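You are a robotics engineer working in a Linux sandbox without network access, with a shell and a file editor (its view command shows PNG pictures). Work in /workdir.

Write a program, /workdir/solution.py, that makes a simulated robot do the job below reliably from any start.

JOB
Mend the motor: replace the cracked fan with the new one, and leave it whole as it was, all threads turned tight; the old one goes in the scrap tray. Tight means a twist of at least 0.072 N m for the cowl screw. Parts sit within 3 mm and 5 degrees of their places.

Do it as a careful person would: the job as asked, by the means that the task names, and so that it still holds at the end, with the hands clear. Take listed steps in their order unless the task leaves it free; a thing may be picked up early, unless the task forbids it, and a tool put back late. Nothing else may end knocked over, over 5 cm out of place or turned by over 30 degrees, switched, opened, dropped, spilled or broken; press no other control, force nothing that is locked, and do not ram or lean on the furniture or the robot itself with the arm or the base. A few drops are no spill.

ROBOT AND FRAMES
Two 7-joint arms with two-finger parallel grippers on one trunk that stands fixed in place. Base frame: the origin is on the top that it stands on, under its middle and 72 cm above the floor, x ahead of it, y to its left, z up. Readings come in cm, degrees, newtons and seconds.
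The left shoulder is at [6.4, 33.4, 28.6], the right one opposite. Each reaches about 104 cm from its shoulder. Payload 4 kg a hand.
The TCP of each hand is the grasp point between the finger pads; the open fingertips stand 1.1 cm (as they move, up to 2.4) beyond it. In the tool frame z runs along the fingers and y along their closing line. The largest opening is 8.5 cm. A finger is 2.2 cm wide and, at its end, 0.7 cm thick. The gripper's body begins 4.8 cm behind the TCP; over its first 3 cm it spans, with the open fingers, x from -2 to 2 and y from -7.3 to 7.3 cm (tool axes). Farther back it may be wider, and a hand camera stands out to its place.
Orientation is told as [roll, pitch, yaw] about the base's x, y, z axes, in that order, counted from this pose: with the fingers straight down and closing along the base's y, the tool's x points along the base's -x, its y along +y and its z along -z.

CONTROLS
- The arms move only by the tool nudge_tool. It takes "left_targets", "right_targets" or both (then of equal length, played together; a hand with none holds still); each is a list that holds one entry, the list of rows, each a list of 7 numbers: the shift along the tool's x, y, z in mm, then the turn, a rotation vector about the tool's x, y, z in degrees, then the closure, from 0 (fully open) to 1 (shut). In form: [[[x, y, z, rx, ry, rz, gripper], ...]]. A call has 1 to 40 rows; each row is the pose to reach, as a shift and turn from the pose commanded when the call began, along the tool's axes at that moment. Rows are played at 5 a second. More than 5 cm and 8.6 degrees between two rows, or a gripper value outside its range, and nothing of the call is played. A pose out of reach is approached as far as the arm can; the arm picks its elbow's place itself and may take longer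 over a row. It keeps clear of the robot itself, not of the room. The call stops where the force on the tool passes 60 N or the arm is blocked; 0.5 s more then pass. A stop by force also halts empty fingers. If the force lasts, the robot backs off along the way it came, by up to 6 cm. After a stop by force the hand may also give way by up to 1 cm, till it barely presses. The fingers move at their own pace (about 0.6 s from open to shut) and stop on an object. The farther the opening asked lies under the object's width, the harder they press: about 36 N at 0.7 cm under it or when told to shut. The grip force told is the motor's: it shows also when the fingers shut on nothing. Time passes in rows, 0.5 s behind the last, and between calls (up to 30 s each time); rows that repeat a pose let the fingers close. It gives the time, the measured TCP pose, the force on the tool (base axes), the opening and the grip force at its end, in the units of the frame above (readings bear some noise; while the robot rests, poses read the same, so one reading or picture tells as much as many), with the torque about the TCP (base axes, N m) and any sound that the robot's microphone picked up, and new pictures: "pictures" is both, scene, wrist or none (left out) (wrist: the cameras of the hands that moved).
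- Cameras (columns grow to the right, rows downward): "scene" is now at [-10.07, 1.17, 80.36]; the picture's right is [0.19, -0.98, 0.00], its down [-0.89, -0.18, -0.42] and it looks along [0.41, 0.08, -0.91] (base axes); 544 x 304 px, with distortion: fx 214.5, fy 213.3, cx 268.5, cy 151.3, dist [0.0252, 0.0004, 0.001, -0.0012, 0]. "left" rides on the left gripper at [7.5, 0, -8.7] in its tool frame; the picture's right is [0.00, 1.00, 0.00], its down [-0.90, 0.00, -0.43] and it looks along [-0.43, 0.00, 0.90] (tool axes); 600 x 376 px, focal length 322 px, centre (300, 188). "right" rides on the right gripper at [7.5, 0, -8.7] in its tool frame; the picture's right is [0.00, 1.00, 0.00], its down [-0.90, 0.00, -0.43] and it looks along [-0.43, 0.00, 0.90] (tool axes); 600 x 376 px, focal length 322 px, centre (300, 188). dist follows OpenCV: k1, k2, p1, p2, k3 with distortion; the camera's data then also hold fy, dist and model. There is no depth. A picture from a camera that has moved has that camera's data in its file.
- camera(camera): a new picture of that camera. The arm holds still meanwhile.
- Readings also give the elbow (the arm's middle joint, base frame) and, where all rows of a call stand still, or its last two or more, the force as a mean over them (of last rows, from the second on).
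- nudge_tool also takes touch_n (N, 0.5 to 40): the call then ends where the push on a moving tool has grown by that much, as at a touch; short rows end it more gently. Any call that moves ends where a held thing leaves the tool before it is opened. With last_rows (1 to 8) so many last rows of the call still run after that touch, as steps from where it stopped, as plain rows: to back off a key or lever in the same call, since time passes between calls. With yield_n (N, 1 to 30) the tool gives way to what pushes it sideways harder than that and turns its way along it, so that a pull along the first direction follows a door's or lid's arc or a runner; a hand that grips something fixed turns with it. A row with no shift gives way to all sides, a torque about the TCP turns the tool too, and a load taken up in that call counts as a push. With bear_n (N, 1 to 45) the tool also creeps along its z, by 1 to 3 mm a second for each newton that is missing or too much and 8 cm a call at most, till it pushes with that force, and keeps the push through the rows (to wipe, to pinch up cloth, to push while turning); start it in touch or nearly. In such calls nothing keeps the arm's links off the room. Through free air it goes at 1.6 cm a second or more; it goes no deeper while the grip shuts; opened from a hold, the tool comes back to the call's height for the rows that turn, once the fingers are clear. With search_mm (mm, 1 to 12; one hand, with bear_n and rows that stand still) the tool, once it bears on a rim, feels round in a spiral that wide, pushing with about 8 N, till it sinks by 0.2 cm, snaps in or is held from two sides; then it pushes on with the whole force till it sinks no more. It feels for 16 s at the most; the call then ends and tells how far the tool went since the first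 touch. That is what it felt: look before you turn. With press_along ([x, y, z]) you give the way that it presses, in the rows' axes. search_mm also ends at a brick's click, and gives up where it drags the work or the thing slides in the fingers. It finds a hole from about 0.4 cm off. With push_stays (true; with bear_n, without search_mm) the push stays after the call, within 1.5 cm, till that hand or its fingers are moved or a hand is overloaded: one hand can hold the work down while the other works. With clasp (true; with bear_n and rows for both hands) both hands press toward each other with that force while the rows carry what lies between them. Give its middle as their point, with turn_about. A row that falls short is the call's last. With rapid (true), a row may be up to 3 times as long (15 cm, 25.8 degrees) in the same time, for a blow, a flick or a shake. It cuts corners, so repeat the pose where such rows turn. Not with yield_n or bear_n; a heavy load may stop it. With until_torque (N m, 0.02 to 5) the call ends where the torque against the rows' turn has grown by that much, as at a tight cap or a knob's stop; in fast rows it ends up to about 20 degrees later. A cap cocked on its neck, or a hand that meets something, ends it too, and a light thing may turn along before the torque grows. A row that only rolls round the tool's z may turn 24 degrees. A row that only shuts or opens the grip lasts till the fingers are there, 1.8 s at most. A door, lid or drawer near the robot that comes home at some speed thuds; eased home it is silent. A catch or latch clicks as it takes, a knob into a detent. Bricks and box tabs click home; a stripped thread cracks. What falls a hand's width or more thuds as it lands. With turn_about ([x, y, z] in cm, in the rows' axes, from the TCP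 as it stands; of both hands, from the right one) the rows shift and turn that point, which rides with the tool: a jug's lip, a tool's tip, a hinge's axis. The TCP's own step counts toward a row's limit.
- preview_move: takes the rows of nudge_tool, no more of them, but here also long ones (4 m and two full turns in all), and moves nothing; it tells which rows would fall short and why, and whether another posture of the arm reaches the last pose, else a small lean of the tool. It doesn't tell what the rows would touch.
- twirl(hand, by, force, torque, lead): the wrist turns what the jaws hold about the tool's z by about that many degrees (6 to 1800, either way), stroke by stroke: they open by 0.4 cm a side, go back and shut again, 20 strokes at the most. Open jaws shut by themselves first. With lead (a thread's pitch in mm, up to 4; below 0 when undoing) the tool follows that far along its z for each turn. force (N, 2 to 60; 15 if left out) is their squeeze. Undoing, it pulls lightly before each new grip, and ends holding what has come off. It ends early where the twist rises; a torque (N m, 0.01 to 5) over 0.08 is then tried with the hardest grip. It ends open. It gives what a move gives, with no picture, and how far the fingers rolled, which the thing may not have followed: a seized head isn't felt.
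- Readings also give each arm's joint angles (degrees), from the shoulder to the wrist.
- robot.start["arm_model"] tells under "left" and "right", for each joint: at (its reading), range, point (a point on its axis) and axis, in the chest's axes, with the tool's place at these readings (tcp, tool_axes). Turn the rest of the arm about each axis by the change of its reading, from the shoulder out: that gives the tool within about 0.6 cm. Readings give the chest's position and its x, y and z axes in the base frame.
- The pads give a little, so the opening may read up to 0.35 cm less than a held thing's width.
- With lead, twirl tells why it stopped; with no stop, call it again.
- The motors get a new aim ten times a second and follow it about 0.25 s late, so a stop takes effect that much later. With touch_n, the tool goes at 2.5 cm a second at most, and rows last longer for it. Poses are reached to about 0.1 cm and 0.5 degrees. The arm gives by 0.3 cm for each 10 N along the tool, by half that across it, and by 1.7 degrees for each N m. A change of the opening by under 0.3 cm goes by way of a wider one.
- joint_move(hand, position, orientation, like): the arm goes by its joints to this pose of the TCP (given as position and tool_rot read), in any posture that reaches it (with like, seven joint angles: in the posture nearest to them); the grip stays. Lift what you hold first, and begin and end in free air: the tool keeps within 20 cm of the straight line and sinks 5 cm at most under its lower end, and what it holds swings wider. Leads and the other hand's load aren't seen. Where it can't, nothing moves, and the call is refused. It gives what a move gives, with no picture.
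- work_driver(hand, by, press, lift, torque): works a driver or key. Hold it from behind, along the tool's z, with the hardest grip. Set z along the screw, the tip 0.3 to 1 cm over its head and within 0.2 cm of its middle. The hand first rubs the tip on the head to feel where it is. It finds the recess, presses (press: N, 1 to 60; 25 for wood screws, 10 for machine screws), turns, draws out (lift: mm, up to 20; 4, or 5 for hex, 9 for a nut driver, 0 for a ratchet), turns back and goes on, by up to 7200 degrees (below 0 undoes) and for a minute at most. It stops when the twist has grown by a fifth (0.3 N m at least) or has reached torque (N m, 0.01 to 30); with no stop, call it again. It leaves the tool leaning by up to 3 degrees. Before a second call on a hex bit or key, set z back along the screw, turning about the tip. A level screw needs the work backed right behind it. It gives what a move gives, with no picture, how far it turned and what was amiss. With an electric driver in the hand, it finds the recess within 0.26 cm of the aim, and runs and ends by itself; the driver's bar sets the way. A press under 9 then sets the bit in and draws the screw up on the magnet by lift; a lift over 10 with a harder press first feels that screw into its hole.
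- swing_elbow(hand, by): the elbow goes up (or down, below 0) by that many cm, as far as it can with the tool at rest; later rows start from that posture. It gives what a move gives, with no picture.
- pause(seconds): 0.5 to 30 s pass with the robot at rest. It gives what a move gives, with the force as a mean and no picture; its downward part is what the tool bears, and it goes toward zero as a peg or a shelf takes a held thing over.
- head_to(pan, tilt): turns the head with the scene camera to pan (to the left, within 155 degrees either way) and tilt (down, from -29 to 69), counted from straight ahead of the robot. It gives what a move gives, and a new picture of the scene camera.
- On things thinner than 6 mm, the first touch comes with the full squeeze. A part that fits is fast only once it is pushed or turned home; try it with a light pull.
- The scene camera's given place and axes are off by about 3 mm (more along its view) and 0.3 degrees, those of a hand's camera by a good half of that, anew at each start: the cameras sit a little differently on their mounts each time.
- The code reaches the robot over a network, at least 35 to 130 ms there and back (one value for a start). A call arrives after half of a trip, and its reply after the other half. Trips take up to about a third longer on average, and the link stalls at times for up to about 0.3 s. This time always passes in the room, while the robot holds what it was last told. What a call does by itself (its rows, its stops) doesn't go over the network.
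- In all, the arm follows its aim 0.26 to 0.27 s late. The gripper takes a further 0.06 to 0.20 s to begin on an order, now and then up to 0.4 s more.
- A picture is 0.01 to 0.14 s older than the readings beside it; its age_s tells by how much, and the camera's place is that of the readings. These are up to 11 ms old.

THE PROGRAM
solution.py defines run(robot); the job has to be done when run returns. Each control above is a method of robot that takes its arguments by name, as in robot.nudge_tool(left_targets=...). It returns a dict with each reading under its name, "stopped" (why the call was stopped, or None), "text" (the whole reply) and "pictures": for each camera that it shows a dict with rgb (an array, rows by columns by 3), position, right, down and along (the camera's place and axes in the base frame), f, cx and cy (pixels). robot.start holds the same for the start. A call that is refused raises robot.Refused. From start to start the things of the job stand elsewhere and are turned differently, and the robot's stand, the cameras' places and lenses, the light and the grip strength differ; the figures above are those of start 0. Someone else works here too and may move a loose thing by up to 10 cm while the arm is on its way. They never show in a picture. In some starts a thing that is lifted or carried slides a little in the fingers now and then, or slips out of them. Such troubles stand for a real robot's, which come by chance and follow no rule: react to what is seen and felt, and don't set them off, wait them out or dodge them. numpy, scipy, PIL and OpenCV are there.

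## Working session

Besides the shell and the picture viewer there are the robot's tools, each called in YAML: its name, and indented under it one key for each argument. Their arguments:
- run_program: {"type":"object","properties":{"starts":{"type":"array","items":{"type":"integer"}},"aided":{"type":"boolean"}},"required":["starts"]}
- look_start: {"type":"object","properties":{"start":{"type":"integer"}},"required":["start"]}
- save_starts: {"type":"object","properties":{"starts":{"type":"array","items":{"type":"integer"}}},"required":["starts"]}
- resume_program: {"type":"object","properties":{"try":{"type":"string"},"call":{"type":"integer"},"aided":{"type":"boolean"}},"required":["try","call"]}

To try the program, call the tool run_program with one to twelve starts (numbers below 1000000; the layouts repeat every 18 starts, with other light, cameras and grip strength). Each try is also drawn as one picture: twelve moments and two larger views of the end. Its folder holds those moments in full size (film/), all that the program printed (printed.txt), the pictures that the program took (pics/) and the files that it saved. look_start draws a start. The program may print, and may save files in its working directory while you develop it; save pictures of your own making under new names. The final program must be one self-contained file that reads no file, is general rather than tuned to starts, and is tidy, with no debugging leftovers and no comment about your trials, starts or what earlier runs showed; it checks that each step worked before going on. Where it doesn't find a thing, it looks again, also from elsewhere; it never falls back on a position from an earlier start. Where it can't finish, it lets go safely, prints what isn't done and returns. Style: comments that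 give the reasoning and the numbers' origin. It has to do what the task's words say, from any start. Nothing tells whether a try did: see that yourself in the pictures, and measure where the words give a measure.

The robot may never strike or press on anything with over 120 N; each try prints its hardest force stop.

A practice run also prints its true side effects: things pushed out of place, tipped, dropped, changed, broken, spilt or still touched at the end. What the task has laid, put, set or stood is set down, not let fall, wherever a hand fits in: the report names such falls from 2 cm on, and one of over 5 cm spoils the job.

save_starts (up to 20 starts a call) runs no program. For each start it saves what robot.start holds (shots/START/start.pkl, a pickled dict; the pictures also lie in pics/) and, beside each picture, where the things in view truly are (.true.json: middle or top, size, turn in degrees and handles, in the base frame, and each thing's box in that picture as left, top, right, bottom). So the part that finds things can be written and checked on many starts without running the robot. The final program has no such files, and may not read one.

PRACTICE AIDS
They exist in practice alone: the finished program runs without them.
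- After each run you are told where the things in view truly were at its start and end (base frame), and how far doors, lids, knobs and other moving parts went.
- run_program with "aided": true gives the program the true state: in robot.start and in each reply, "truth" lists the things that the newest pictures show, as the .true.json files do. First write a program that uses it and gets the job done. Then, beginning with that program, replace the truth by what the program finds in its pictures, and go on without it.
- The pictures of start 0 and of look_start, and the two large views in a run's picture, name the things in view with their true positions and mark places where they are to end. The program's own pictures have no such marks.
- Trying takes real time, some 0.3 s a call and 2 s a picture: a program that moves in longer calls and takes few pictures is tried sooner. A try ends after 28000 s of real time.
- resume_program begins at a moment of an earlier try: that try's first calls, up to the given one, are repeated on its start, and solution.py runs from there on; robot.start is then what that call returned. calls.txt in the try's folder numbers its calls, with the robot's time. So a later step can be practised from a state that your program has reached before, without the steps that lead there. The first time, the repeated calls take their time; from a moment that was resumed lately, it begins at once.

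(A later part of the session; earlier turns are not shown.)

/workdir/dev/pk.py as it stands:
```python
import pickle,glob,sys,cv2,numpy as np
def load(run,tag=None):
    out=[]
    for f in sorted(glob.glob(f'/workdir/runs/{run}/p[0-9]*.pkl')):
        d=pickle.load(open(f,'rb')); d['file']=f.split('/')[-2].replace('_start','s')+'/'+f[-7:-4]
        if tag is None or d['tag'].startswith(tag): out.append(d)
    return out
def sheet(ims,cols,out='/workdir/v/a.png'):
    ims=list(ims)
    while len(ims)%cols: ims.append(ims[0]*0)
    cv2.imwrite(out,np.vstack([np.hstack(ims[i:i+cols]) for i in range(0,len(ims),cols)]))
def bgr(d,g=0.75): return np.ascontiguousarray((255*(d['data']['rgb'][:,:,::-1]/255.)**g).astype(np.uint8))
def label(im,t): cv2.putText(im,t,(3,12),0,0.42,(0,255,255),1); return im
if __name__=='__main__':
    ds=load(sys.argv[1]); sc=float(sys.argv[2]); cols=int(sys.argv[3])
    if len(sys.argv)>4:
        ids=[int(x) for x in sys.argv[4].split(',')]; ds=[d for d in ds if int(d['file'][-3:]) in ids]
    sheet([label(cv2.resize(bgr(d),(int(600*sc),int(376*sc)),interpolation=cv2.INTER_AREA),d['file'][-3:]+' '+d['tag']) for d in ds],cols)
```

run_program:
  starts: [7,11,2,4,1,12,8,3,10]
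  aided: true

```text
start 7: the program ran to its end; ended at 245 s after 149 calls; force stops 0; side effects: none; picture: runs/020_start7/film.png
truly, at the start (base frame, cm): new fan middle [25.0, -5.3, 1.1], turned 29.0 degrees; fan cowl middle [37.5, 12.0, 14.7], turned 45.0 degrees; cowl screw middle [33.4, 7.9, 12.5], turned 45.0 degrees; cowl screw middle [41.6, 16.1, 12.5], turned 45.0 degrees; cracked fan middle [37.5, 12.0, 14.0], turned 45.0 degrees; scrap tray top [17.9, 21.3, 0.4], turned -71.0 degrees; electric cross screwdriver middle [51.5, 36.1, 15.9], turned 45.0 degrees; way bar (green end pushed in: it drives in; red: o middle [51.2, 36.5, 10.8], slid to -0.5 (shut -0.5, open 0.5); leaflet middle [36.1, 53.7, 13.3], turned 49.0 degrees
truly, at the end (base frame, cm): new fan middle [37.5, 12.0, 14.0], turned 45.0 degrees; fan cowl middle [67.4, 42.5, 2.3], turned 104.0 degrees; cowl screw middle [68.8, 36.5, 0.6], turned -138.0 degrees; cowl screw middle [65.8, 48.2, 0.6], turned -146.0 degrees; cracked fan middle [17.8, 21.3, 1.5], turned 57.0 degrees; scrap tray top [17.9, 21.3, 0.4], turned -71.0 degrees; leaflet middle [36.1, 53.7, 13.3], turned 49.0 degrees
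truly, parts that move: way bar (green end pushed in: it drives in; red: o slides from -5 (shut) to 5 (open) mm: -5 at the start, -5 to -5 on the way, -5 at the end; electric cross screwdriver shaft turns from 0 (shut) to 360 (open) degrees: -0 at the start, -0 to 8980 on the way, 8980 at the end
right_contact_force: [-1.2, 0.1, 0.3]
right_moment: [0.02, 0.01, 0.0]
right_width: 4.18
right_grasp_force: 0.0
right_joint angles: [18.3, -9.7, 39.3, 92.6, 6.3, 94.9, -8.7]
right_elbow: [-0.11, -36.02, 70.03]
left joints allow a turn about the tool's z of: [210.0, -200.0]
chest position: [-0.02, -0.0, 28.58]
chest axes: [[1.0, 0.0, 0.0], [0.0, 1.0, 0.0], [0.0, 0.0, 1.0]]
head pan, tilt: [-59.9, 65.0]
 42 245s l trouble q [-8 52  2 62 -2 67 -4]
 43 245s r trouble q [ 18 -10  39  93   6  95  -9]

start 11: the program ran to its end; ended at 398 s after 230 calls; force stops 0; side effects: none; picture: runs/020_start11/film.png
truly, at the start (base frame, cm): new fan middle [28.8, -1.8, 1.1], turned -170.0 degrees; fan cowl middle [16.3, 9.2, 14.7], turned 135.0 degrees; cracked fan middle [16.3, 9.2, 14.0], turned 135.0 degrees; scrap tray top [18.8, -20.3, 0.4], turned 64.0 degrees; scrap tray middle [18.8, -20.3, 2.0], turned 154.0 degrees
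truly, at the end (base frame, cm): new fan middle [16.3, 9.2, 14.0], turned 135.0 degrees; fan cowl middle [16.2, 9.2, 14.7], turned 136.0 degrees; cowl screw middle [20.4, 5.1, 12.5], turned -178.0 degrees; cracked fan middle [18.8, -20.3, 1.5], turned 124.0 degrees; scrap tray top [18.8, -20.3, 0.4], turned 64.0 degrees; electric cross screwdriver middle [-8.0, 23.5, 15.9], turned 135.0 degrees; scrap tray middle [18.8, -20.3, 2.0], turned 154.0 degrees; yellow cowls bin middle [27.6, -67.2, 4.5], turned 137.0 degrees; leaflet middle [-17.0, -7.3, 13.3], turned 139.0 degrees
truly, parts that move: way bar (green end pushed in: it drives in; red: o slides from -5 (shut) to 5 (open) mm: -5 at the start, -5 to 5 on the way, -5 at the end; electric cross screwdriver shaft turns from 0 (shut) to 360 (open) degrees: -0 at the start, -0 to 8802.9 on the way, 3971.2 at the end
que grew by the amount asked; the []
 54 362s l bar q [ 59  15  -1 110   0  55  75]
switch [-9.04  0.09  1.79] [-0.4 -0.7 -4.1] [ 0.   -0.03  0.02]  ['heard: click']
 55 367s l held driver q [ 59  14  -1 110   0  55  75]
 56 375s l held driver q [ 91 -22 -33 127 -13  72 107]
seat driver [-0.01 -0.    0.01]
bear driver [-0.02 -0.07  0.02]
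 57 387s l seated driver q [ 89 -15 -42 138 -12  54 103]
 58 390s l left driver q [ 91 -24 -32 124 -12  76 107]
 59 398s l end q [ 34  -6 -29 111  -3  74  -2]

start 2: the program ran to its end; ended at 272 s after 169 calls; force stops 0; side effects: none; picture: runs/020_start2/film.png
truly, at the start (base frame, cm): new fan middle [29.5, 10.0, 1.1], turned 110.0 degrees; fan cowl middle [44.5, 19.1, 14.7], turned 45.0 degrees; cowl screw middle [40.4, 15.0, 12.5], turned 45.0 degrees; cowl screw middle [48.6, 23.2, 12.5], turned 45.0 degrees; cracked fan middle [44.5, 19.1, 14.0], turned 45.0 degrees; scrap tray top [11.9, 12.6, 0.4], turned -40.0 degrees; electric cross screwdriver middle [58.6, 43.2, 15.9], turned 45.0 degrees; way bar (green end pushed in: it drives in; red: o middle [58.3, 43.6, 10.8], slid to -0.5 (shut -0.5, open 0.5); leaflet middle [30.4, 51.1, 13.3], turned 22.0 degrees; electric cross screwdriver shaft middle [58.7, 43.2, 5.5], turned to -0.0 degrees (shut 0.0, open 360.0)
truly, at the end (base frame, cm): new fan middle [44.5, 19.2, 14.0], turned -135.0 degrees; fan cowl middle [44.5, 19.1, 14.7], turned 45.0 degrees; cracked fan middle [12.2, 12.4, 1.5], turned -3.0 degrees; scrap tray top [11.9, 12.6, 0.4], turned -40.0 degrees; electric cross screwdriver middle [53.8, 43.5, 19.8], turned 85.0 degrees; way bar (green end pushed in: it drives in; red: o middle [55.0, 43.4, 14.9], slid to -0.5 (shut -0.5, open 0.5); electric cross screwdriver shaft middle [57.3, 43.3, 10.0], turned to 9651.8 degrees (shut 0.0, open 360.0); leaflet middle [30.4, 51.1, 13.3], turned 22.0 degrees
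truly, parts that move: way bar (green end pushed in: it drives in; red: o slides from -5 (shut) to 5 (open) mm: -5 at the start, -5 to -5 on the way, -5 at the end; electric cross screwdriver shaft turns from 0 (shut) to 360 (open) degrees: -0 at the start, -0 to 9651.8 on the way, 9651.8 at the end
2]
right_mean force: [-0.02, 0.18, 0.16]
right_moment: [0.0, 0.04, 0.0]
right_width: 8.52
right_grasp_force: 0.1
right_joint angles: [18.1, -8.4, 32.1, 92.1, 4.3, 95.0, -6.0]
right_elbow: [0.88, -35.43, 70.1]
left joints allow a turn about the tool's z of: [240.0, -180.0]
chest position: [0.01, -0.01, 28.57]
chest axes: [[1.0, 0.0, 0.0], [0.0, 1.0, 0.0], [0.0, 0.0, 1.0]]
head pan, tilt: [-59.9, 65.0]
 48 272s l trouble q [-10  36   2  77  -2  67 -29]
 49 272s r trouble q [18 -8 32 92  4 95 -6]

start 4: the program ran to its end; ended at 183 s after 100 calls; force stops 0; side effects: none; picture: runs/020_start4/film.png
truly, at the start (base frame, cm): new fan middle [42.3, -13.2, 1.1], turned 28.0 degrees; fan cowl middle [23.3, 2.1, 14.7], turned 135.0 degrees; cracked fan middle [23.3, 2.1, 14.0], turned 135.0 degrees; scrap tray top [16.4, -22.9, 0.4], turned 48.0 degrees; scrap tray middle [16.4, -22.9, 2.0], turned 138.0 degrees
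truly, at the end (base frame, cm): new fan middle [42.3, -13.2, 1.1], turned 28.0 degrees; fan cowl middle [-20.0, 23.9, 2.3], turned 105.0 degrees; cowl screw middle [-18.8, 18.4, 0.6], turned 88.0 degrees; cracked fan middle [23.3, 2.1, 14.0], turned 135.0 degrees; scrap tray top [16.4, -22.9, 0.4], turned 48.0 degrees; electric cross screwdriver middle [-0.4, 16.3, 15.9], turned 135.0 degrees; way bar (green end pushed in: it drives in; red: o middle [-0.9, 15.9, 10.9], slid to -0.5 (shut -0.5, open 0.5); leaflet middle [-18.4, -9.8, 13.3], turned 130.0 degrees
truly, parts that move: way bar (green end pushed in: it drives in; red: o slides from -5 (shut) to 5 (open) mm: -5 at the start, -5 to -5 on the way, -5 at the end; electric cross screwdriver shaft turns from 0 (shut) to 360 (open) degrees: -0 at the start, -0 to 9352.7 on the way, 9352.6 at the end
ight_contact_force: [0.2, -0.9, -0.1]
right_moment: [0.0, 0.0, 0.01]
right_width: 8.52
right_grasp_force: 0.2
right_joint angles: [-13.8, -8.1, 30.3, 92.3, 3.9, 94.9, -6.2]
right_elbow: [0.36, -32.18, 70.34]
left joints allow a turn about the tool's z of: [0.0, 0.0]
chest position: [-0.0, -0.0, 28.58]
chest axes: [[1.0, 0.0, 0.0], [0.0, 1.0, 0.0], [0.0, 0.0, 1.0]]
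head pan, tilt: [-60.1, 65.1]
 26 183s l trouble q [133   3   6  92   0  86  -6]
 27 183s r trouble q [-14  -8  30  92   4  95  -6]

start 1: the program ran to its end; ended at 383 s after 239 calls; force stops 0; side effects: none; picture: runs/020_start1/film.png
truly, at the start (base frame, cm): new fan middle [40.1, 57.3, 1.1], turned 104.0 degrees; fan cowl middle [26.2, 44.5, 14.7], turned -135.0 degrees; cowl screw middle [30.3, 48.6, 12.5], turned -135.0 degrees; cracked fan middle [26.2, 44.5, 14.0], turned -135.0 degrees; scrap tray top [60.6, 42.3, 0.4], turned 131.0 degrees; leaflet middle [43.3, 2.2, 13.3], turned -146.0 degrees; electric cross screwdriver middle [12.1, 20.4, 15.9], turned -135.0 degrees
truly, at the end (base frame, cm): new fan middle [26.2, 44.5, 14.0], turned 45.0 degrees; fan cowl middle [26.1, 44.5, 14.7], turned -135.0 degrees; cowl screw middle [30.3, 48.6, 12.5], turned -136.0 degrees; cowl screw middle [22.1, 40.4, 12.5], turned -33.0 degrees; cracked fan middle [60.5, 42.3, 1.5], turned -147.0 degrees; scrap tray top [60.6, 42.3, 0.4], turned 131.0 degrees; electric cross screwdriver middle [11.6, 20.5, 15.9], turned -130.0 degrees; leaflet middle [43.3, 2.2, 13.3], turned -146.0 degrees
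truly, parts that move: way bar (green end pushed in: it drives in; red: o slides from -5 (shut) to 5 (open) mm: -5 at the start, -5 to 5 on the way, -5 at the end; electric cross screwdriver shaft turns from 0 (shut) to 360 (open) degrees: -0 at the start, -0 to 9370.9 on the way, 4562 at the end
w by the amount asked; the []
 54 353s l bar q [-57  14 -26 113   7  56  72]
switch [-9.02  0.22  1.69] [ 0.2  0.1 -3.3] [-0.01  0.   -0.01]  ['heard: click']
 55 358s l held driver q [-56  13 -26 114   7  55  72]
 56 365s l held driver q [-25 -39 -36 130 -22  85 132]
seat driver [ 0.01 -0.05  5.39]
bear driver [ 0.01 -0.04  5.39]
 57 372s l seated driver q [-26 -39 -39 132 -23  82 132]
 58 375s l left driver q [-23 -38 -31 117 -19  97 130]
 59 383s l end q [-112  -24  -54  114  -19   81   34]

start 12: the program ran to its end; ended at 385 s after 218 calls; force stops 0; side effects: none; picture: runs/020_start12/film.png
truly, at the start (base frame, cm): new fan middle [24.0, -4.7, 1.1], turned 85.0 degrees; fan cowl middle [16.3, 9.2, 14.7], turned 135.0 degrees; cracked fan middle [16.3, 9.2, 14.0], turned 135.0 degrees; scrap tray top [33.1, -20.5, 0.4], turned 22.0 degrees; scrap tray middle [33.1, -20.5, 2.0], turned 112.0 degrees
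truly, at the end (base frame, cm): new fan middle [16.3, 9.2, 14.0], turned 135.0 degrees; fan cowl middle [16.3, 9.2, 14.7], turned 135.0 degrees; cowl screw middle [20.4, 5.1, 12.5], turned 11.0 degrees; cowl screw middle [12.2, 13.3, 12.5], turned -66.0 degrees; cracked fan middle [33.1, -20.5, 1.5], turned 138.0 degrees; scrap tray top [33.1, -20.5, 0.4], turned 22.0 degrees; electric cross screwdriver middle [-7.7, 23.1, 15.9], turned 123.0 degrees; yellow cowls bin middle [27.6, -67.2, 4.5], turned 137.0 degrees; scrap tray middle [33.1, -20.5, 2.0], turned 112.0 degrees
truly, parts that move: way bar (green end pushed in: it drives in; red: o slides from -5 (shut) to 5 (open) mm: -5 at the start, -5 to 5 on the way, -5 at the end; electric cross screwdriver shaft turns from 0 (shut) to 360 (open) degrees: -0 at the start, -0 to 9295.9 on the way, 4519.5 at the end
e amount asked; the []
 54 354s l bar q [  63   14    4  111   -2   55 -103]
switch [-8.96 -0.03  1.86] [-0.5 -0.9 -4.2] [ 0.01 -0.02 -0.02]  ['heard: click']
 55 359s l held driver q [  63   15    4  110   -2   55 -103]
 56 366s l held driver q [ 98 -20 -29 128 -11  71 -65]
seat driver [ 0.09  0.   -0.01]
bear driver [ 0.04 -0.03 -0.02]
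 57 378s l seated driver q [ 96 -13 -37 138 -10  53 -69]
 58 381s l left driver q [ 97 -22 -28 125 -12  75 -64]
 59 385s l end q [ 84  -6  16 112   2  74  -9]

start 8: the program ran to its end; ended at 369 s after 227 calls; force stops 0; side effects: none; picture: runs/020_start8/film.png
truly, at the start (base frame, cm): new fan middle [34.0, -2.7, 1.1], turned -106.0 degrees; fan cowl middle [44.5, 19.1, 14.7], turned 45.0 degrees; cowl screw middle [40.4, 15.0, 12.5], turned 45.0 degrees; cowl screw middle [48.6, 23.2, 12.5], turned 45.0 degrees; cracked fan middle [44.5, 19.1, 14.0], turned 45.0 degrees; scrap tray top [21.0, 23.5, 0.4], turned -60.0 degrees; electric cross screwdriver middle [58.6, 43.2, 15.9], turned 45.0 degrees; way bar (green end pushed in: it drives in; red: o middle [58.3, 43.6, 10.8], slid to -0.5 (shut -0.5, open 0.5); leaflet middle [22.0, 57.3, 13.3], turned 46.0 degrees; electric cross screwdriver shaft middle [58.7, 43.2, 5.5], turned to -0.0 degrees (shut 0.0, open 360.0); scrap tray middle [21.0, 23.5, 2.0], turned 30.0 degrees
truly, at the end (base frame, cm): new fan middle [44.6, 19.1, 14.0], turned -135.0 degrees; fan cowl middle [44.5, 19.1, 14.7], turned 45.0 degrees; cowl screw middle [40.4, 15.0, 12.5], turned 94.0 degrees; cowl screw middle [48.6, 23.2, 12.5], turned -130.0 degrees; cracked fan middle [21.1, 23.6, 1.5], turned 75.0 degrees; scrap tray top [21.0, 23.5, 0.4], turned -60.0 degrees; electric cross screwdriver shaft middle [58.7, 43.2, 5.5], turned to 4551.8 degrees (shut 0.0, open 360.0); scrap tray middle [21.0, 23.5, 2.0], turned 30.0 degrees
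truly, parts that move: way bar (green end pushed in: it drives in; red: o slides from -5 (shut) to 5 (open) mm: -5 at the start, -5 to 5 on the way, -5 at the end; electric cross screwdriver shaft turns from 0 (shut) to 360 (open) degrees: -0 at the start, -0 to 9465.8 on the way, 4551.8 at the end
he torque grew by the amount asked; the []
 54 336s l bar q [ -2  27 -14  92   8  62  31]
switch [ 9.01 -0.27  1.81] [-0.3 -0.1 -3.1] [ 0.03 -0.03 -0.02]  ['heard: click']
 55 341s l held driver q [ -2  28 -15  91   7  62  31]
 56 347s l held driver q [ -8  33   6  70  -3  78 -31]
seat driver [0.03 0.02 0.03]
bear driver [0.03 0.02 0.03]
 57 362s l seated driver q [ -8  36   6  78  -4  66 -31]
 58 366s l left driver q [ -8  32   7  67  -4  81 -31]
 59 369s l end q [ 11  15 -11  89   3  77  -8]

start 3: the program crashed; ended at 287 s after 179 calls; force stops 0; side effects: ret driver power is still touched; picture: runs/020_start3/film.png
truly, at the start (base frame, cm): new fan middle [41.8, 64.3, 1.1], turned -39.0 degrees; fan cowl middle [26.2, 44.5, 14.7], turned -135.0 degrees; cowl screw middle [30.3, 48.6, 12.5], turned -135.0 degrees; cracked fan middle [26.2, 44.5, 14.0], turned -135.0 degrees; scrap tray top [52.0, 39.0, 0.4], turned 99.0 degrees; leaflet middle [33.5, -0.5, 13.3], turned -132.0 degrees; electric cross screwdriver middle [12.1, 20.4, 15.9], turned -135.0 degrees; scrap tray middle [52.0, 39.0, 2.0], turned -171.0 degrees
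truly, at the end (base frame, cm): new fan middle [26.2, 44.5, 14.0], turned 45.0 degrees; fan cowl middle [26.1, 44.5, 14.7], turned -134.0 degrees; cowl screw middle [30.3, 48.6, 13.0], turned -169.0 degrees; cracked fan middle [51.9, 39.1, 1.5], turned -162.0 degrees; scrap tray top [52.0, 39.0, 0.4], turned 99.0 degrees; electric cross screwdriver middle [34.1, 52.3, 45.8], turned 135.0 degrees; way bar (green end pushed in: it drives in; red: o middle [34.4, 52.8, 40.7], slid to 0.5 (shut -0.5, open 0.5); electric cross screwdriver shaft middle [34.0, 52.5, 35.4], turned to 9050.3 degrees (shut 0.0, open 360.0); leaflet middle [33.5, -0.5, 13.3], turned -132.0 degrees
truly, parts that move: way bar (green end pushed in: it drives in; red: o slides from -5 (shut) to 5 (open) mm: -5 at the start, -5 to 5 on the way, 5 at the end; electric cross screwdriver shaft turns from 0 (shut) to 360 (open) degrees: -0 at the start, -0 to 9050.5 on the way, 9050.3 at the end
-32  32 -11  80   6  68  -9]
 40 213s l near cowl q [-31  39  -9  89   8  52 -10]
 41 222s l gripped cowl q [-31  44  -8  92   8  45 -11]
 42 225s l held cowl q [-32  39 -10  90   8  52 -11]
 43 230s l held cowl q [-50  -4 -18 128  -2  56  77]
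seat cowl [-0.09  0.04  0.11]
bear cowl [-0.05  0.01  0.04]
 44 240s l seated cowl q [-49   0 -18 132   0  47  76]
 45 243s l left cowl q [-49  -8 -16 120  -3  68  80]
 46 249s l find driver q [-33 -43 -29 115 -20 103  66]
 47 252s l near driver q [-10 -35 -33 128 -18  82 101]
 48 265s l gripped driver q [-15 -29 -45 141 -23  63 101]
 49 269s l held driver q [-10 -34 -32 125 -17  85 100]
   moved in hand [-0.41 -0.09 -0.06] 2
 50 280s l bar q [-160  -36  -92  113  -39   70  -53]
switch [-8.91  0.    1.67] [-0.3 -0.7 -2.6] [ 0.    0.03 -0.02]  ['heard: click']
 51 284s l held driver q [-159  -36  -92  113  -38   70  -53]
   moved in hand [-0.39 -0.03  0.02] 2
Traceback (most recent call last):
  File "solution.py", line 756, in run
    try: job.run()
         ~~~~~~~^^
  File "solution.py", line 692, in run
    self.tighten(arm, side)
    ~~~~~~~~~~~~^^^^^^^^^^^
  File "solution.py", line 621, in tighten
    self.onto_screw(arm, side, SCREW_TOP + 0.5)
    ~~~~~~~~~~~~~~~^^^^^^^^^^^^^^^^^^^^^^^^^^^^
  File "solution.py", line 597, in onto_screw
    arm.travel(pose.shifted(UP * 3.0))
    ~~~~~~~~~~^^^^^^^^^^^^^^^^^^^^^^^^
  File "solution.py", line 384, in travel
    self.straighten()
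    ~~~~~~~~~~~~~~~^^
  File "solution.py", line 360, in straighten
    self.job.call('joint_move', hand=self.name, position=goal.p.tolist(), orientation=turn.tolist(),
    ~~~~~~~~~~~~~^^^^^^^^^^^^^^^^^^^^^^^^^^^^^^^^^^^^^^^^^^^^^^^^^^^^^^^^^^^^^^^^^^^^^^^^^^^^^^^^^^^
  File "solution.py", line 705, in call
    r = Job.call(self, control, **a)
  File "solution.py", line 426, in call
    reply = getattr(self.robot, control)(**arguments)
Refused: it found no way there; nothing moved

start 10: the program crashed; ended at 132 s after 76 calls; force stops 0; side effects: none; picture: runs/020_start10/film.png
truly, at the start (base frame, cm): new fan middle [35.7, -12.7, 1.1], turned 56.0 degrees; fan cowl middle [19.8, 5.7, 14.7], turned 135.0 degrees; cowl screw middle [23.9, 1.6, 12.5], turned 135.0 degrees; cracked fan middle [19.8, 5.7, 14.0], turned 135.0 degrees; scrap tray top [28.6, -27.7, 0.4], turned 41.0 degrees; scrap tray middle [28.6, -27.7, 2.0], turned 131.0 degrees
truly, at the end (base frame, cm): new fan middle [35.7, -12.7, 1.1], turned 56.0 degrees; fan cowl middle [19.8, 5.7, 14.7], turned 135.0 degrees; cowl screw middle [23.9, 1.5, 13.0], turned -75.0 degrees; cracked fan middle [19.8, 5.7, 14.0], turned 135.0 degrees; scrap tray top [28.6, -27.7, 0.4], turned 41.0 degrees; electric cross screwdriver middle [-4.1, 19.6, 15.9], turned 135.0 degrees; way bar (green end pushed in: it drives in; red: o middle [-4.6, 19.3, 10.8], slid to -0.5 (shut -0.5, open 0.5); scrap tray middle [28.6, -27.7, 2.0], turned 131.0 degrees; electric cross screwdriver shaft middle [-4.2, 19.8, 5.5], turned to 9091.0 degrees (shut 0.0, open 360.0)
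truly, parts that move: way bar (green end pushed in: it drives in; red: o slides from -5 (shut) to 5 (open) mm: -5 at the start, -5 to -5 on the way, -5 at the end; electric cross screwdriver shaft turns from 0 (shut) to 360 (open) degrees: -0 at the start, -0 to 9091 on the way, 9091 at the end
 83  18]
set [ 5.87  0.05 13.18] [-0.6  1.5  2.9] [ 0.12  0.1  -0.03]  []
undo [ 5.88  0.04 13.17] [-1.   0.9 13.4] [0.22 0.3  0.  ]  []
undo [ 5.85  0.03 13.56] [-1.1  1.1  7.8] [ 0.09  0.21 -0.01]  []
undo [ 5.87  0.04 13.56] [-1.   0.8  8.9] [ 0.14  0.22 -0.02]  []
 15  78s l tip in q [ 22  -8 -38 109  -5  78  18]
 16  85s l held driver q [ 26  10 -40  90   7  83   8]
set [-5.69  0.07 13.22] [-0.1  0.2  4.9] [ 0.27  0.17 -0.01]  []
undo [-5.7   0.07 13.32] [-1.4  1.3 10.4] [ 0.36  0.22 -0.02]  []
undo [-5.74  0.09 13.58] [-1.   1.7  8.5] [ 0.32  0.15 -0.02]  []
undo [-5.74  0.09 13.58] [-1.1  2.3  9.1] [ 0.31  0.18 -0.02]  []
 17 100s l tip in q [ 27  11 -40  94   8  78   6]
 18 108s l held driver q [ 30 -42 -42 127 -26  87 -17]
seat driver [-0.13  0.01  0.01]
bear driver [-0.11  0.03  0.01]
 19 120s l seated driver q [ 25 -42 -53 138 -34  74 -14]
 20 123s l left driver q [ 31 -41 -41 124 -26  90 -18]
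spot [-21.  35.  -0.] 10.0 19.79899
 21 130s l spot q [ 77 -31 -71 116 -30  77  42]
spot [-21.  23.  -0.] 11.045361 14.035668
Traceback (most recent call last):
  File "solution.py", line 756, in run
    try: job.run()
         ~~~~~~~^^
  File "solution.py", line 669, in run
    self.take(arm, COWL, True)
    ~~~~~~~~~^^^^^^^^^^^^^^^^^
  File "solution.py", line 518, in take
    arm.travel(grasp.shifted(UP * above))
    ~~~~~~~~~~^^^^^^^^^^^^^^^^^^^^^^^^^^^
  File "solution.py", line 384, in travel
    self.straighten()
    ~~~~~~~~~~~~~~~^^
  File "solution.py", line 360, in straighten
    self.job.call('joint_move', hand=self.name, position=goal.p.tolist(), orientation=turn.tolist(),
    ~~~~~~~~~~~~~^^^^^^^^^^^^^^^^^^^^^^^^^^^^^^^^^^^^^^^^^^^^^^^^^^^^^^^^^^^^^^^^^^^^^^^^^^^^^^^^^^^
  File "solution.py", line 705, in call
    r = Job.call(self, control, **a)
  File "solution.py", line 426, in call
    reply = getattr(self.robot, control)(**arguments)
Refused: it found no way there; nothing moved
```

```bash
cd /workdir; for s in 7 2 4 1 12 11 8; do echo == $s; grep -n 'moved in\|!!\|Trouble\|Slipped\|straightened\|touched\|held back\|^spot\|again\|drive ' runs/020_start$s/printed.txt | cut -c1-170; done; echo; grep -v '^right_\|^chest\|^left_' runs/020_start2/printed.txt | sed -n '60,72p' | cut -c1-200;  grep -h 'stopped\|heard' runs/020_start2/printed.txt | cut -c1-250 | tail -n 3
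```

```text
== 7
1:   straightened right [43.6, 25.2, 15.0, 57.6, -6.5, 98.0, 5.1]
2:   straightened left [-3.0, 4.0, 3.7, 80.8, -0.2, 95.1, 0.4]
30:spot [67. 35.  0.] 9.433981 13.0
32:spot [67. 43.  0.] 11.661903 13.928389
68:    raise Slipped()
69:<run_path>.Slipped
== 2
1:   straightened left [-19.0, 15.7, 9.4, 71.0, -2.6, 93.4, 2.5]
29:spot [29. -3.  0.] 9.899495 19.209373
31:spot [29. -3.  0.] 9.899495 19.209373
74:    raise Trouble(f'missed the {kind.name}')
75:<run_path>.Trouble: missed the driver
== 4
1:   straightened left [39.7, 21.4, 12.2, 63.1, -4.4, 96.1, 4.1]
18:   straightened right [18.2, 3.2, 4.6, 86.2, -0.2, 90.7, 0.7]
30:spot [-21.  37.  -0.] 12.165525 14.0
32:spot [-20.  24.  -0.] 13.0 14.3178215
38:   straightened left [152.9, -4.9, -7.0, 93.9, -0.4, 90.9, 1.0]
39:!! nudge_tool ["left hand out of reach, approached as far as the arm can: row 8 (row 8: the arm would meet the robot's body; short by 0.8 cm and 0.0 degrees)"]
51:    raise Trouble(f'the {self.name} arm did not arrive ({stopped or "out of reach"})')
52:<run_path>.Trouble: the left arm did not arrive (out of reach)
== 1
1:   straightened left [-29.0, 7.5, 2.0, 78.3, -0.3, 94.2, 0.5]
29:spot [31. 22.  0.] 12.649111 13.0
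31:spot [31. 22.  0.] 12.649111 13.0
71:drive [ 5.79 -0.09 13.09] [ 0.1  0.1 -2.7] [ 0.08 -0.03  0.05] stopped in row 30 (left hand): the torque grew by the amount asked; th []
72:again [ 5.77 -0.12 13.13] [-0.3  0.2 -1.6] [ 0.01 -0.03  0.18] stopped in row 4 (left hand): the torque grew by the amount asked; the []
75:drive [-5.83 -0.15 13.18] [-0.4 -0.2  0.5] [ 0.2  -0.1   0.01] stopped in row 27 (left hand): the torque grew by the amount asked; th []
76:again [-5.85 -0.14 13.16] [-0.3  0.2  0.5] [-0.01 -0.06  0.03] stopped in row 5 (left hand): the torque grew by the amount asked; the []
== 12
1:   straightened left [24.9, -0.9, -3.7, 90.1, 0.1, 90.9, 0.1]
18:   straightened right [28.0, 5.8, -6.8, 83.3, 0.4, 91.1, -0.2]
30:spot [36. -3.  0.] 9.0 15.264338
32:spot [36. -2.  0.] 9.0 14.764823
72:drive [ 5.84  0.07 13.11] [-0.1  0.5 -2.6] [0.04 0.01 0.05] stopped in row 30 (left hand): the torque grew by the amount asked; th []
73:again [ 5.8   0.12 13.09] [ 0.4 -0.3 -1.4] [0.   0.   0.02] stopped in row 4 (left hand): the torque grew by the amount asked; the []
76:drive [-5.86  0.11 13.15] [ 0.7 -0.1  1.5] [-0.01  0.    0.02] stopped in row 28 (left hand): the torque grew by the amount asked; th []
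77:again [-5.93  0.15 13.12] [-0.5  0.  -2.6] [-0.3  -0.19 -0.02] stopped in row 5 (left hand): the torque grew by the amount asked; the []
== 11
1:   straightened left [15.9, 5.4, -0.6, 83.7, 0.2, 91.0, 0.3]
29:spot [ 37. -12.   0.] 9.899495 21.931713
30:   straightened right [24.3, 14.0, -1.1, 73.2, 0.1, 93.0, 0.3]
32:spot [ 37. -12.   0.] 9.899495 21.931713
72:drive [ 5.79  0.02 13.13] [ 0.   0.  -1.8] [-0.01 -0.01  0.07] stopped in row 31 (left hand): the torque grew by the amount asked; th []
73:again [ 5.78  0.06 13.23] [ 0.2 -0.2  0.3] [0.02 0.   0.01] stopped in row 4 (left hand): the torque grew by the amount asked; the []
76:drive [-5.89  0.06 13.17] [-0.1  0.1 -1.2] [ 0.02 -0.05  0.  ] stopped in row 30 (left hand): the torque grew by the amount asked; th []
77:again [-5.88  0.06 13.13] [ 0.4 -0.1 -0.7] [-0.01  0.   -0.02] stopped in row 5 (left hand): the torque grew by the amount asked; the []
== 8
1:   straightened left [-17.4, 6.2, 5.4, 82.8, -0.4, 91.2, 0.8]
29:spot [24.  6.  0.] 9.848858 16.643316
31:spot [26.  8.  0.] 9.848858 13.892444
71:drive [ 5.93 -0.03 13.2 ] [0.8 0.7 0.2] [ 0.14 -0.07  0.03] stopped in row 28 (left hand): the torque grew by the amount asked; th []
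72:again [ 5.93 -0.01 13.08] [-0.1  0.4 -2.1] [-0.01 -0.03  0.01] stopped in row 5 (left hand): the torque grew by the amount asked; the []
74:   moved in hand [ 0.35 -0.03 -0.05] 2
76:drive [-5.65 -0.02 13.18] [ 0.7 -0.8  1.3] [-0.06  0.42  0.04] stopped in row 29 (left hand): the torque grew by the amount asked; th []
77:again [-5.66 -0.05 13.18] [-0.2 -0.6 -0.9] [ 0.17 -0.16  0.01] stopped in row 4 (left hand): the torque grew by the amount asked; the []

 44 252s l seated cowl q [  3  23 -22 104  10  54  15]
 45 256s l left cowl q [  2  17 -24  95   7  69  18]
 46 262s l find driver q [-13  32  -4  53   2  95  -5]
 47 264s l near driver q [-10  32   2  68  -1  80 -30]
Traceback (most recent call last):
  File "solution.py", line 756, in run
    try: job.run()
         ~~~~~~~^^
  File "solution.py", line 689, in run
    arm = self.take_driver()
  File "solution.py", line 647, in take_driver
    self.take(arm, DRIVER)
    ~~~~~~~~~^^^^^^^^^^^^^
```

```bash
cd /workdir; python3 - <<'E'
import sys; sys.path.insert(0,'dev')
from pk import *
ds=load('020_start2')[-5:-1]+load('020_start1')[-6:-2]+load('020_start12')[-6:-2]
sheet([label(cv2.resize(bgr(d),(420,263),interpolation=cv2.INTER_AREA),d['file']+' '+d['tag']) for d in ds],4)
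E
```

```text
(no output)
```

View /workdir/v/a.png

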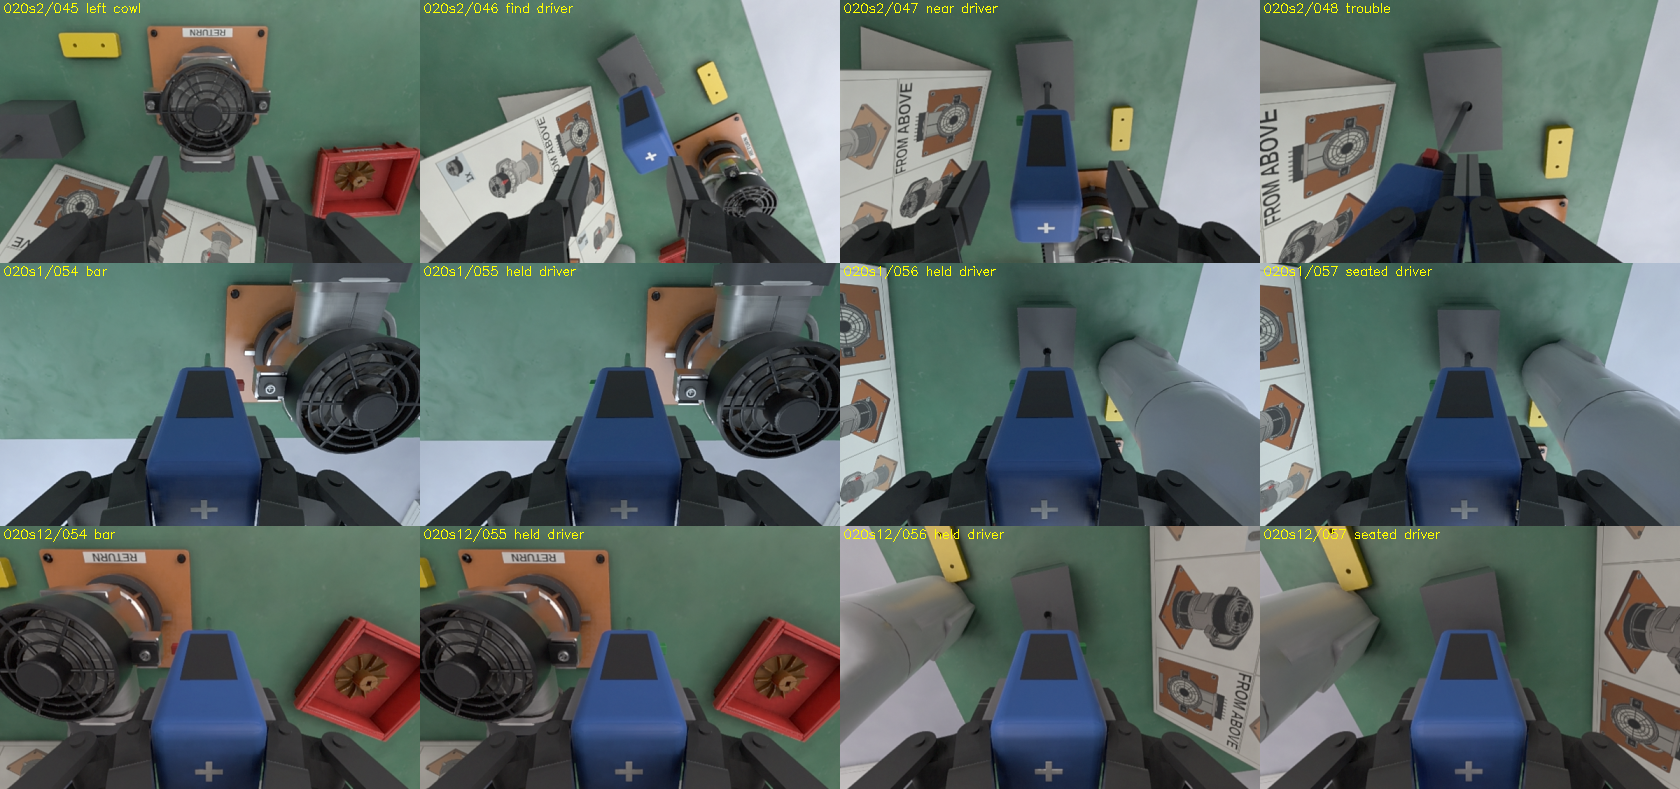

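```bash
cd /workdir; grep -h 'seat driver\|bear driver' runs/020_start*/printed.txt | tr '\n' ';'; echo; sed -n '44,82p' runs/020_start7/printed.txt | cut -c1-220 | grep -v '\^\^\|~~'; tail -n 12 runs/020_start7/calls.txt | tr '\n' ';'; python3 - <<'E'
import sys; sys.path.insert(0,'dev')
from pk import *
ds=load('020_start7')[-5:-1]
for d in ds: print(d['file'],d['tag'],d['read']['left_position'],d['read']['left_width'],[(t['name'],t['centre'],t['tilt']) for t in d['truth'] if 'cowl' in t['name']])
sheet([label(cv2.resize(bgr(d),(420,263),interpolation=cv2.INTER_AREA),d['file']+' '+d['tag']) for d in ds],4)
E
```

```text
seat driver [-0.05 -0.03  0.04];bear driver [-0.03 -0.01  0.04];seat driver [ 0.01 -0.05  5.39];bear driver [ 0.01 -0.04  5.39];seat driver [-0.13  0.01  0.01];bear driver [-0.11  0.03  0.01];seat driver [0.03 0.07 0.05];bear driver [0.01 0.07 0.05];seat driver [-0.01 -0.    0.01];bear driver [-0.02 -0.07  0.02];seat driver [-0.05 -0.06  0.05];bear driver [-0.05 -0.07  0.05];seat driver [ 0.09  0.   -0.01];bear driver [ 0.04 -0.03 -0.02];seat driver [ 0.04 -0.02  5.44];bear driver [ 0.07 -0.01  5.44];seat driver [ 0.04 -0.05  5.42];bear driver [ 0.04 -0.05  5.42];seat driver [0.08 0.03 0.06];bear driver [0.08 0.06 0.06];seat driver [-0.    0.07  5.37];bear driver [0.03 0.08 5.19];seat driver [ 0.05 -0.02  0.05];bear driver [ 0.03 -0.01  0.05];seat driver [0.03 0.02 0.03];bear driver [0.03 0.02 0.03];
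 31 184s r left cracked fan q [73 46 -8 80  7 55 -8]
 32 196s l find new fan q [ 44  26 -28  99  13  59 -16]
 33 199s l near new fan q [ 48  35 -23 107  20  41 -21]
 34 205s l gripped new fan q [ 50  41 -20 109  23  34 -24]
 35 208s l held new fan q [ 48  35 -23 107  20  41 -21]
 36 214s l held new fan q [ 19  18 -19 108   7  54   4]
seat new fan [0.02 0.03 0.01]
bear new fan [0.03 0.03 0.01]
 37 220s l seated new fan q [ 19  21 -18 111   9  49   3]
 38 224s l left new fan q [ 18  14 -20 102   5  65   6]
 39 230s l find cowl q [-9 47  2 50 -2 82 -4]
 40 232s l near cowl q [-8 52  2 62 -2 66 -5]
 41 242s l gripped cowl q [-8 55  2 64 -2 60 -4]
 kind is DRIVER else 3.0, 2.0)
  File "solution.py", line 313, in rise
    self.move(self.pose.shifted(UP * by), stride=stride)
  File "solution.py", line 307, in move
    stopped = self.follow(path, stride)
  File "solution.py", line 300, in follow
    stopped = self.nudge(self.rows_to([poses[i] for i in part]), **options)['stopped']
  File "solution.py", line 275, in nudge
    raise Slipped()
<run_path>.Slipped

time_s: 244.8
left_position: [67.12, 42.96, 11.13]
left_tool_rot: [-0.2, 0.0, -165.2]
left_contact_force: [0.2, 0.2, 0.4]
left_moment: [-0.01, -0.02, -0.01]
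left_width: 0.0
left_grasp_force: 34.7
left_joint angles: [-8.3, 51.8, 2.2, 61.6, -1.7, 66.6, -4.5]
left_elbow: [38.52, 38.24, 54.68]
right_position: [29.28, -46.48, 41.93]
right_tool_rot: [0.1, 0.0, 150.1]
right_contact_force: [-1.2, 0.1, 0.3]
138 234.0 s nudge_tool;139 234.8 s nudge_tool;140 235.6 s nudge_tool;141 236.3 s nudge_tool;142 239.3 s nudge_tool;143 240.1 s nudge_tool;144 241.5 s nudge_tool;145 241.6 s camera;146 243.7 s nudge_tool;147 244.8 s nudge_tool;148 244.9 s camera;149 245.0 s camera;020s7/039 find cowl [67.19, 43.38, 22.07] 4.23 [('fan cowl', [67.1, 43.0, 2.3], 0), ('cowl screw', [68.4, 37.4, 0.7], 0), ('cowl screw', [65.5, 48.7, 0.7], 0)]
020s7/040 near cowl [66.9, 42.89, 10.99] 4.67 [('fan cowl', [67.1, 43.0, 2.3], 0), ('cowl screw', [68.4, 37.4, 0.7], 0), ('cowl screw', [65.5, 48.7, 0.7], 0)]
020s7/041 gripped cowl [67.12, 42.98, 6.07] 2.81 [('fan cowl', [67.1, 43.0, 2.3], 0), ('cowl screw', [68.4, 37.4, 0.7], 0), ('cowl screw', [65.5, 48.7, 0.7], 0)]
020s7/042 trouble [67.12, 42.96, 11.13] 0.0 [('fan cowl', [67.4, 42.5, 2.3], 0), ('cowl screw', [68.8, 36.5, 0.6], 52), ('cowl screw', [65.8, 48.2, 0.6], 49)]
```

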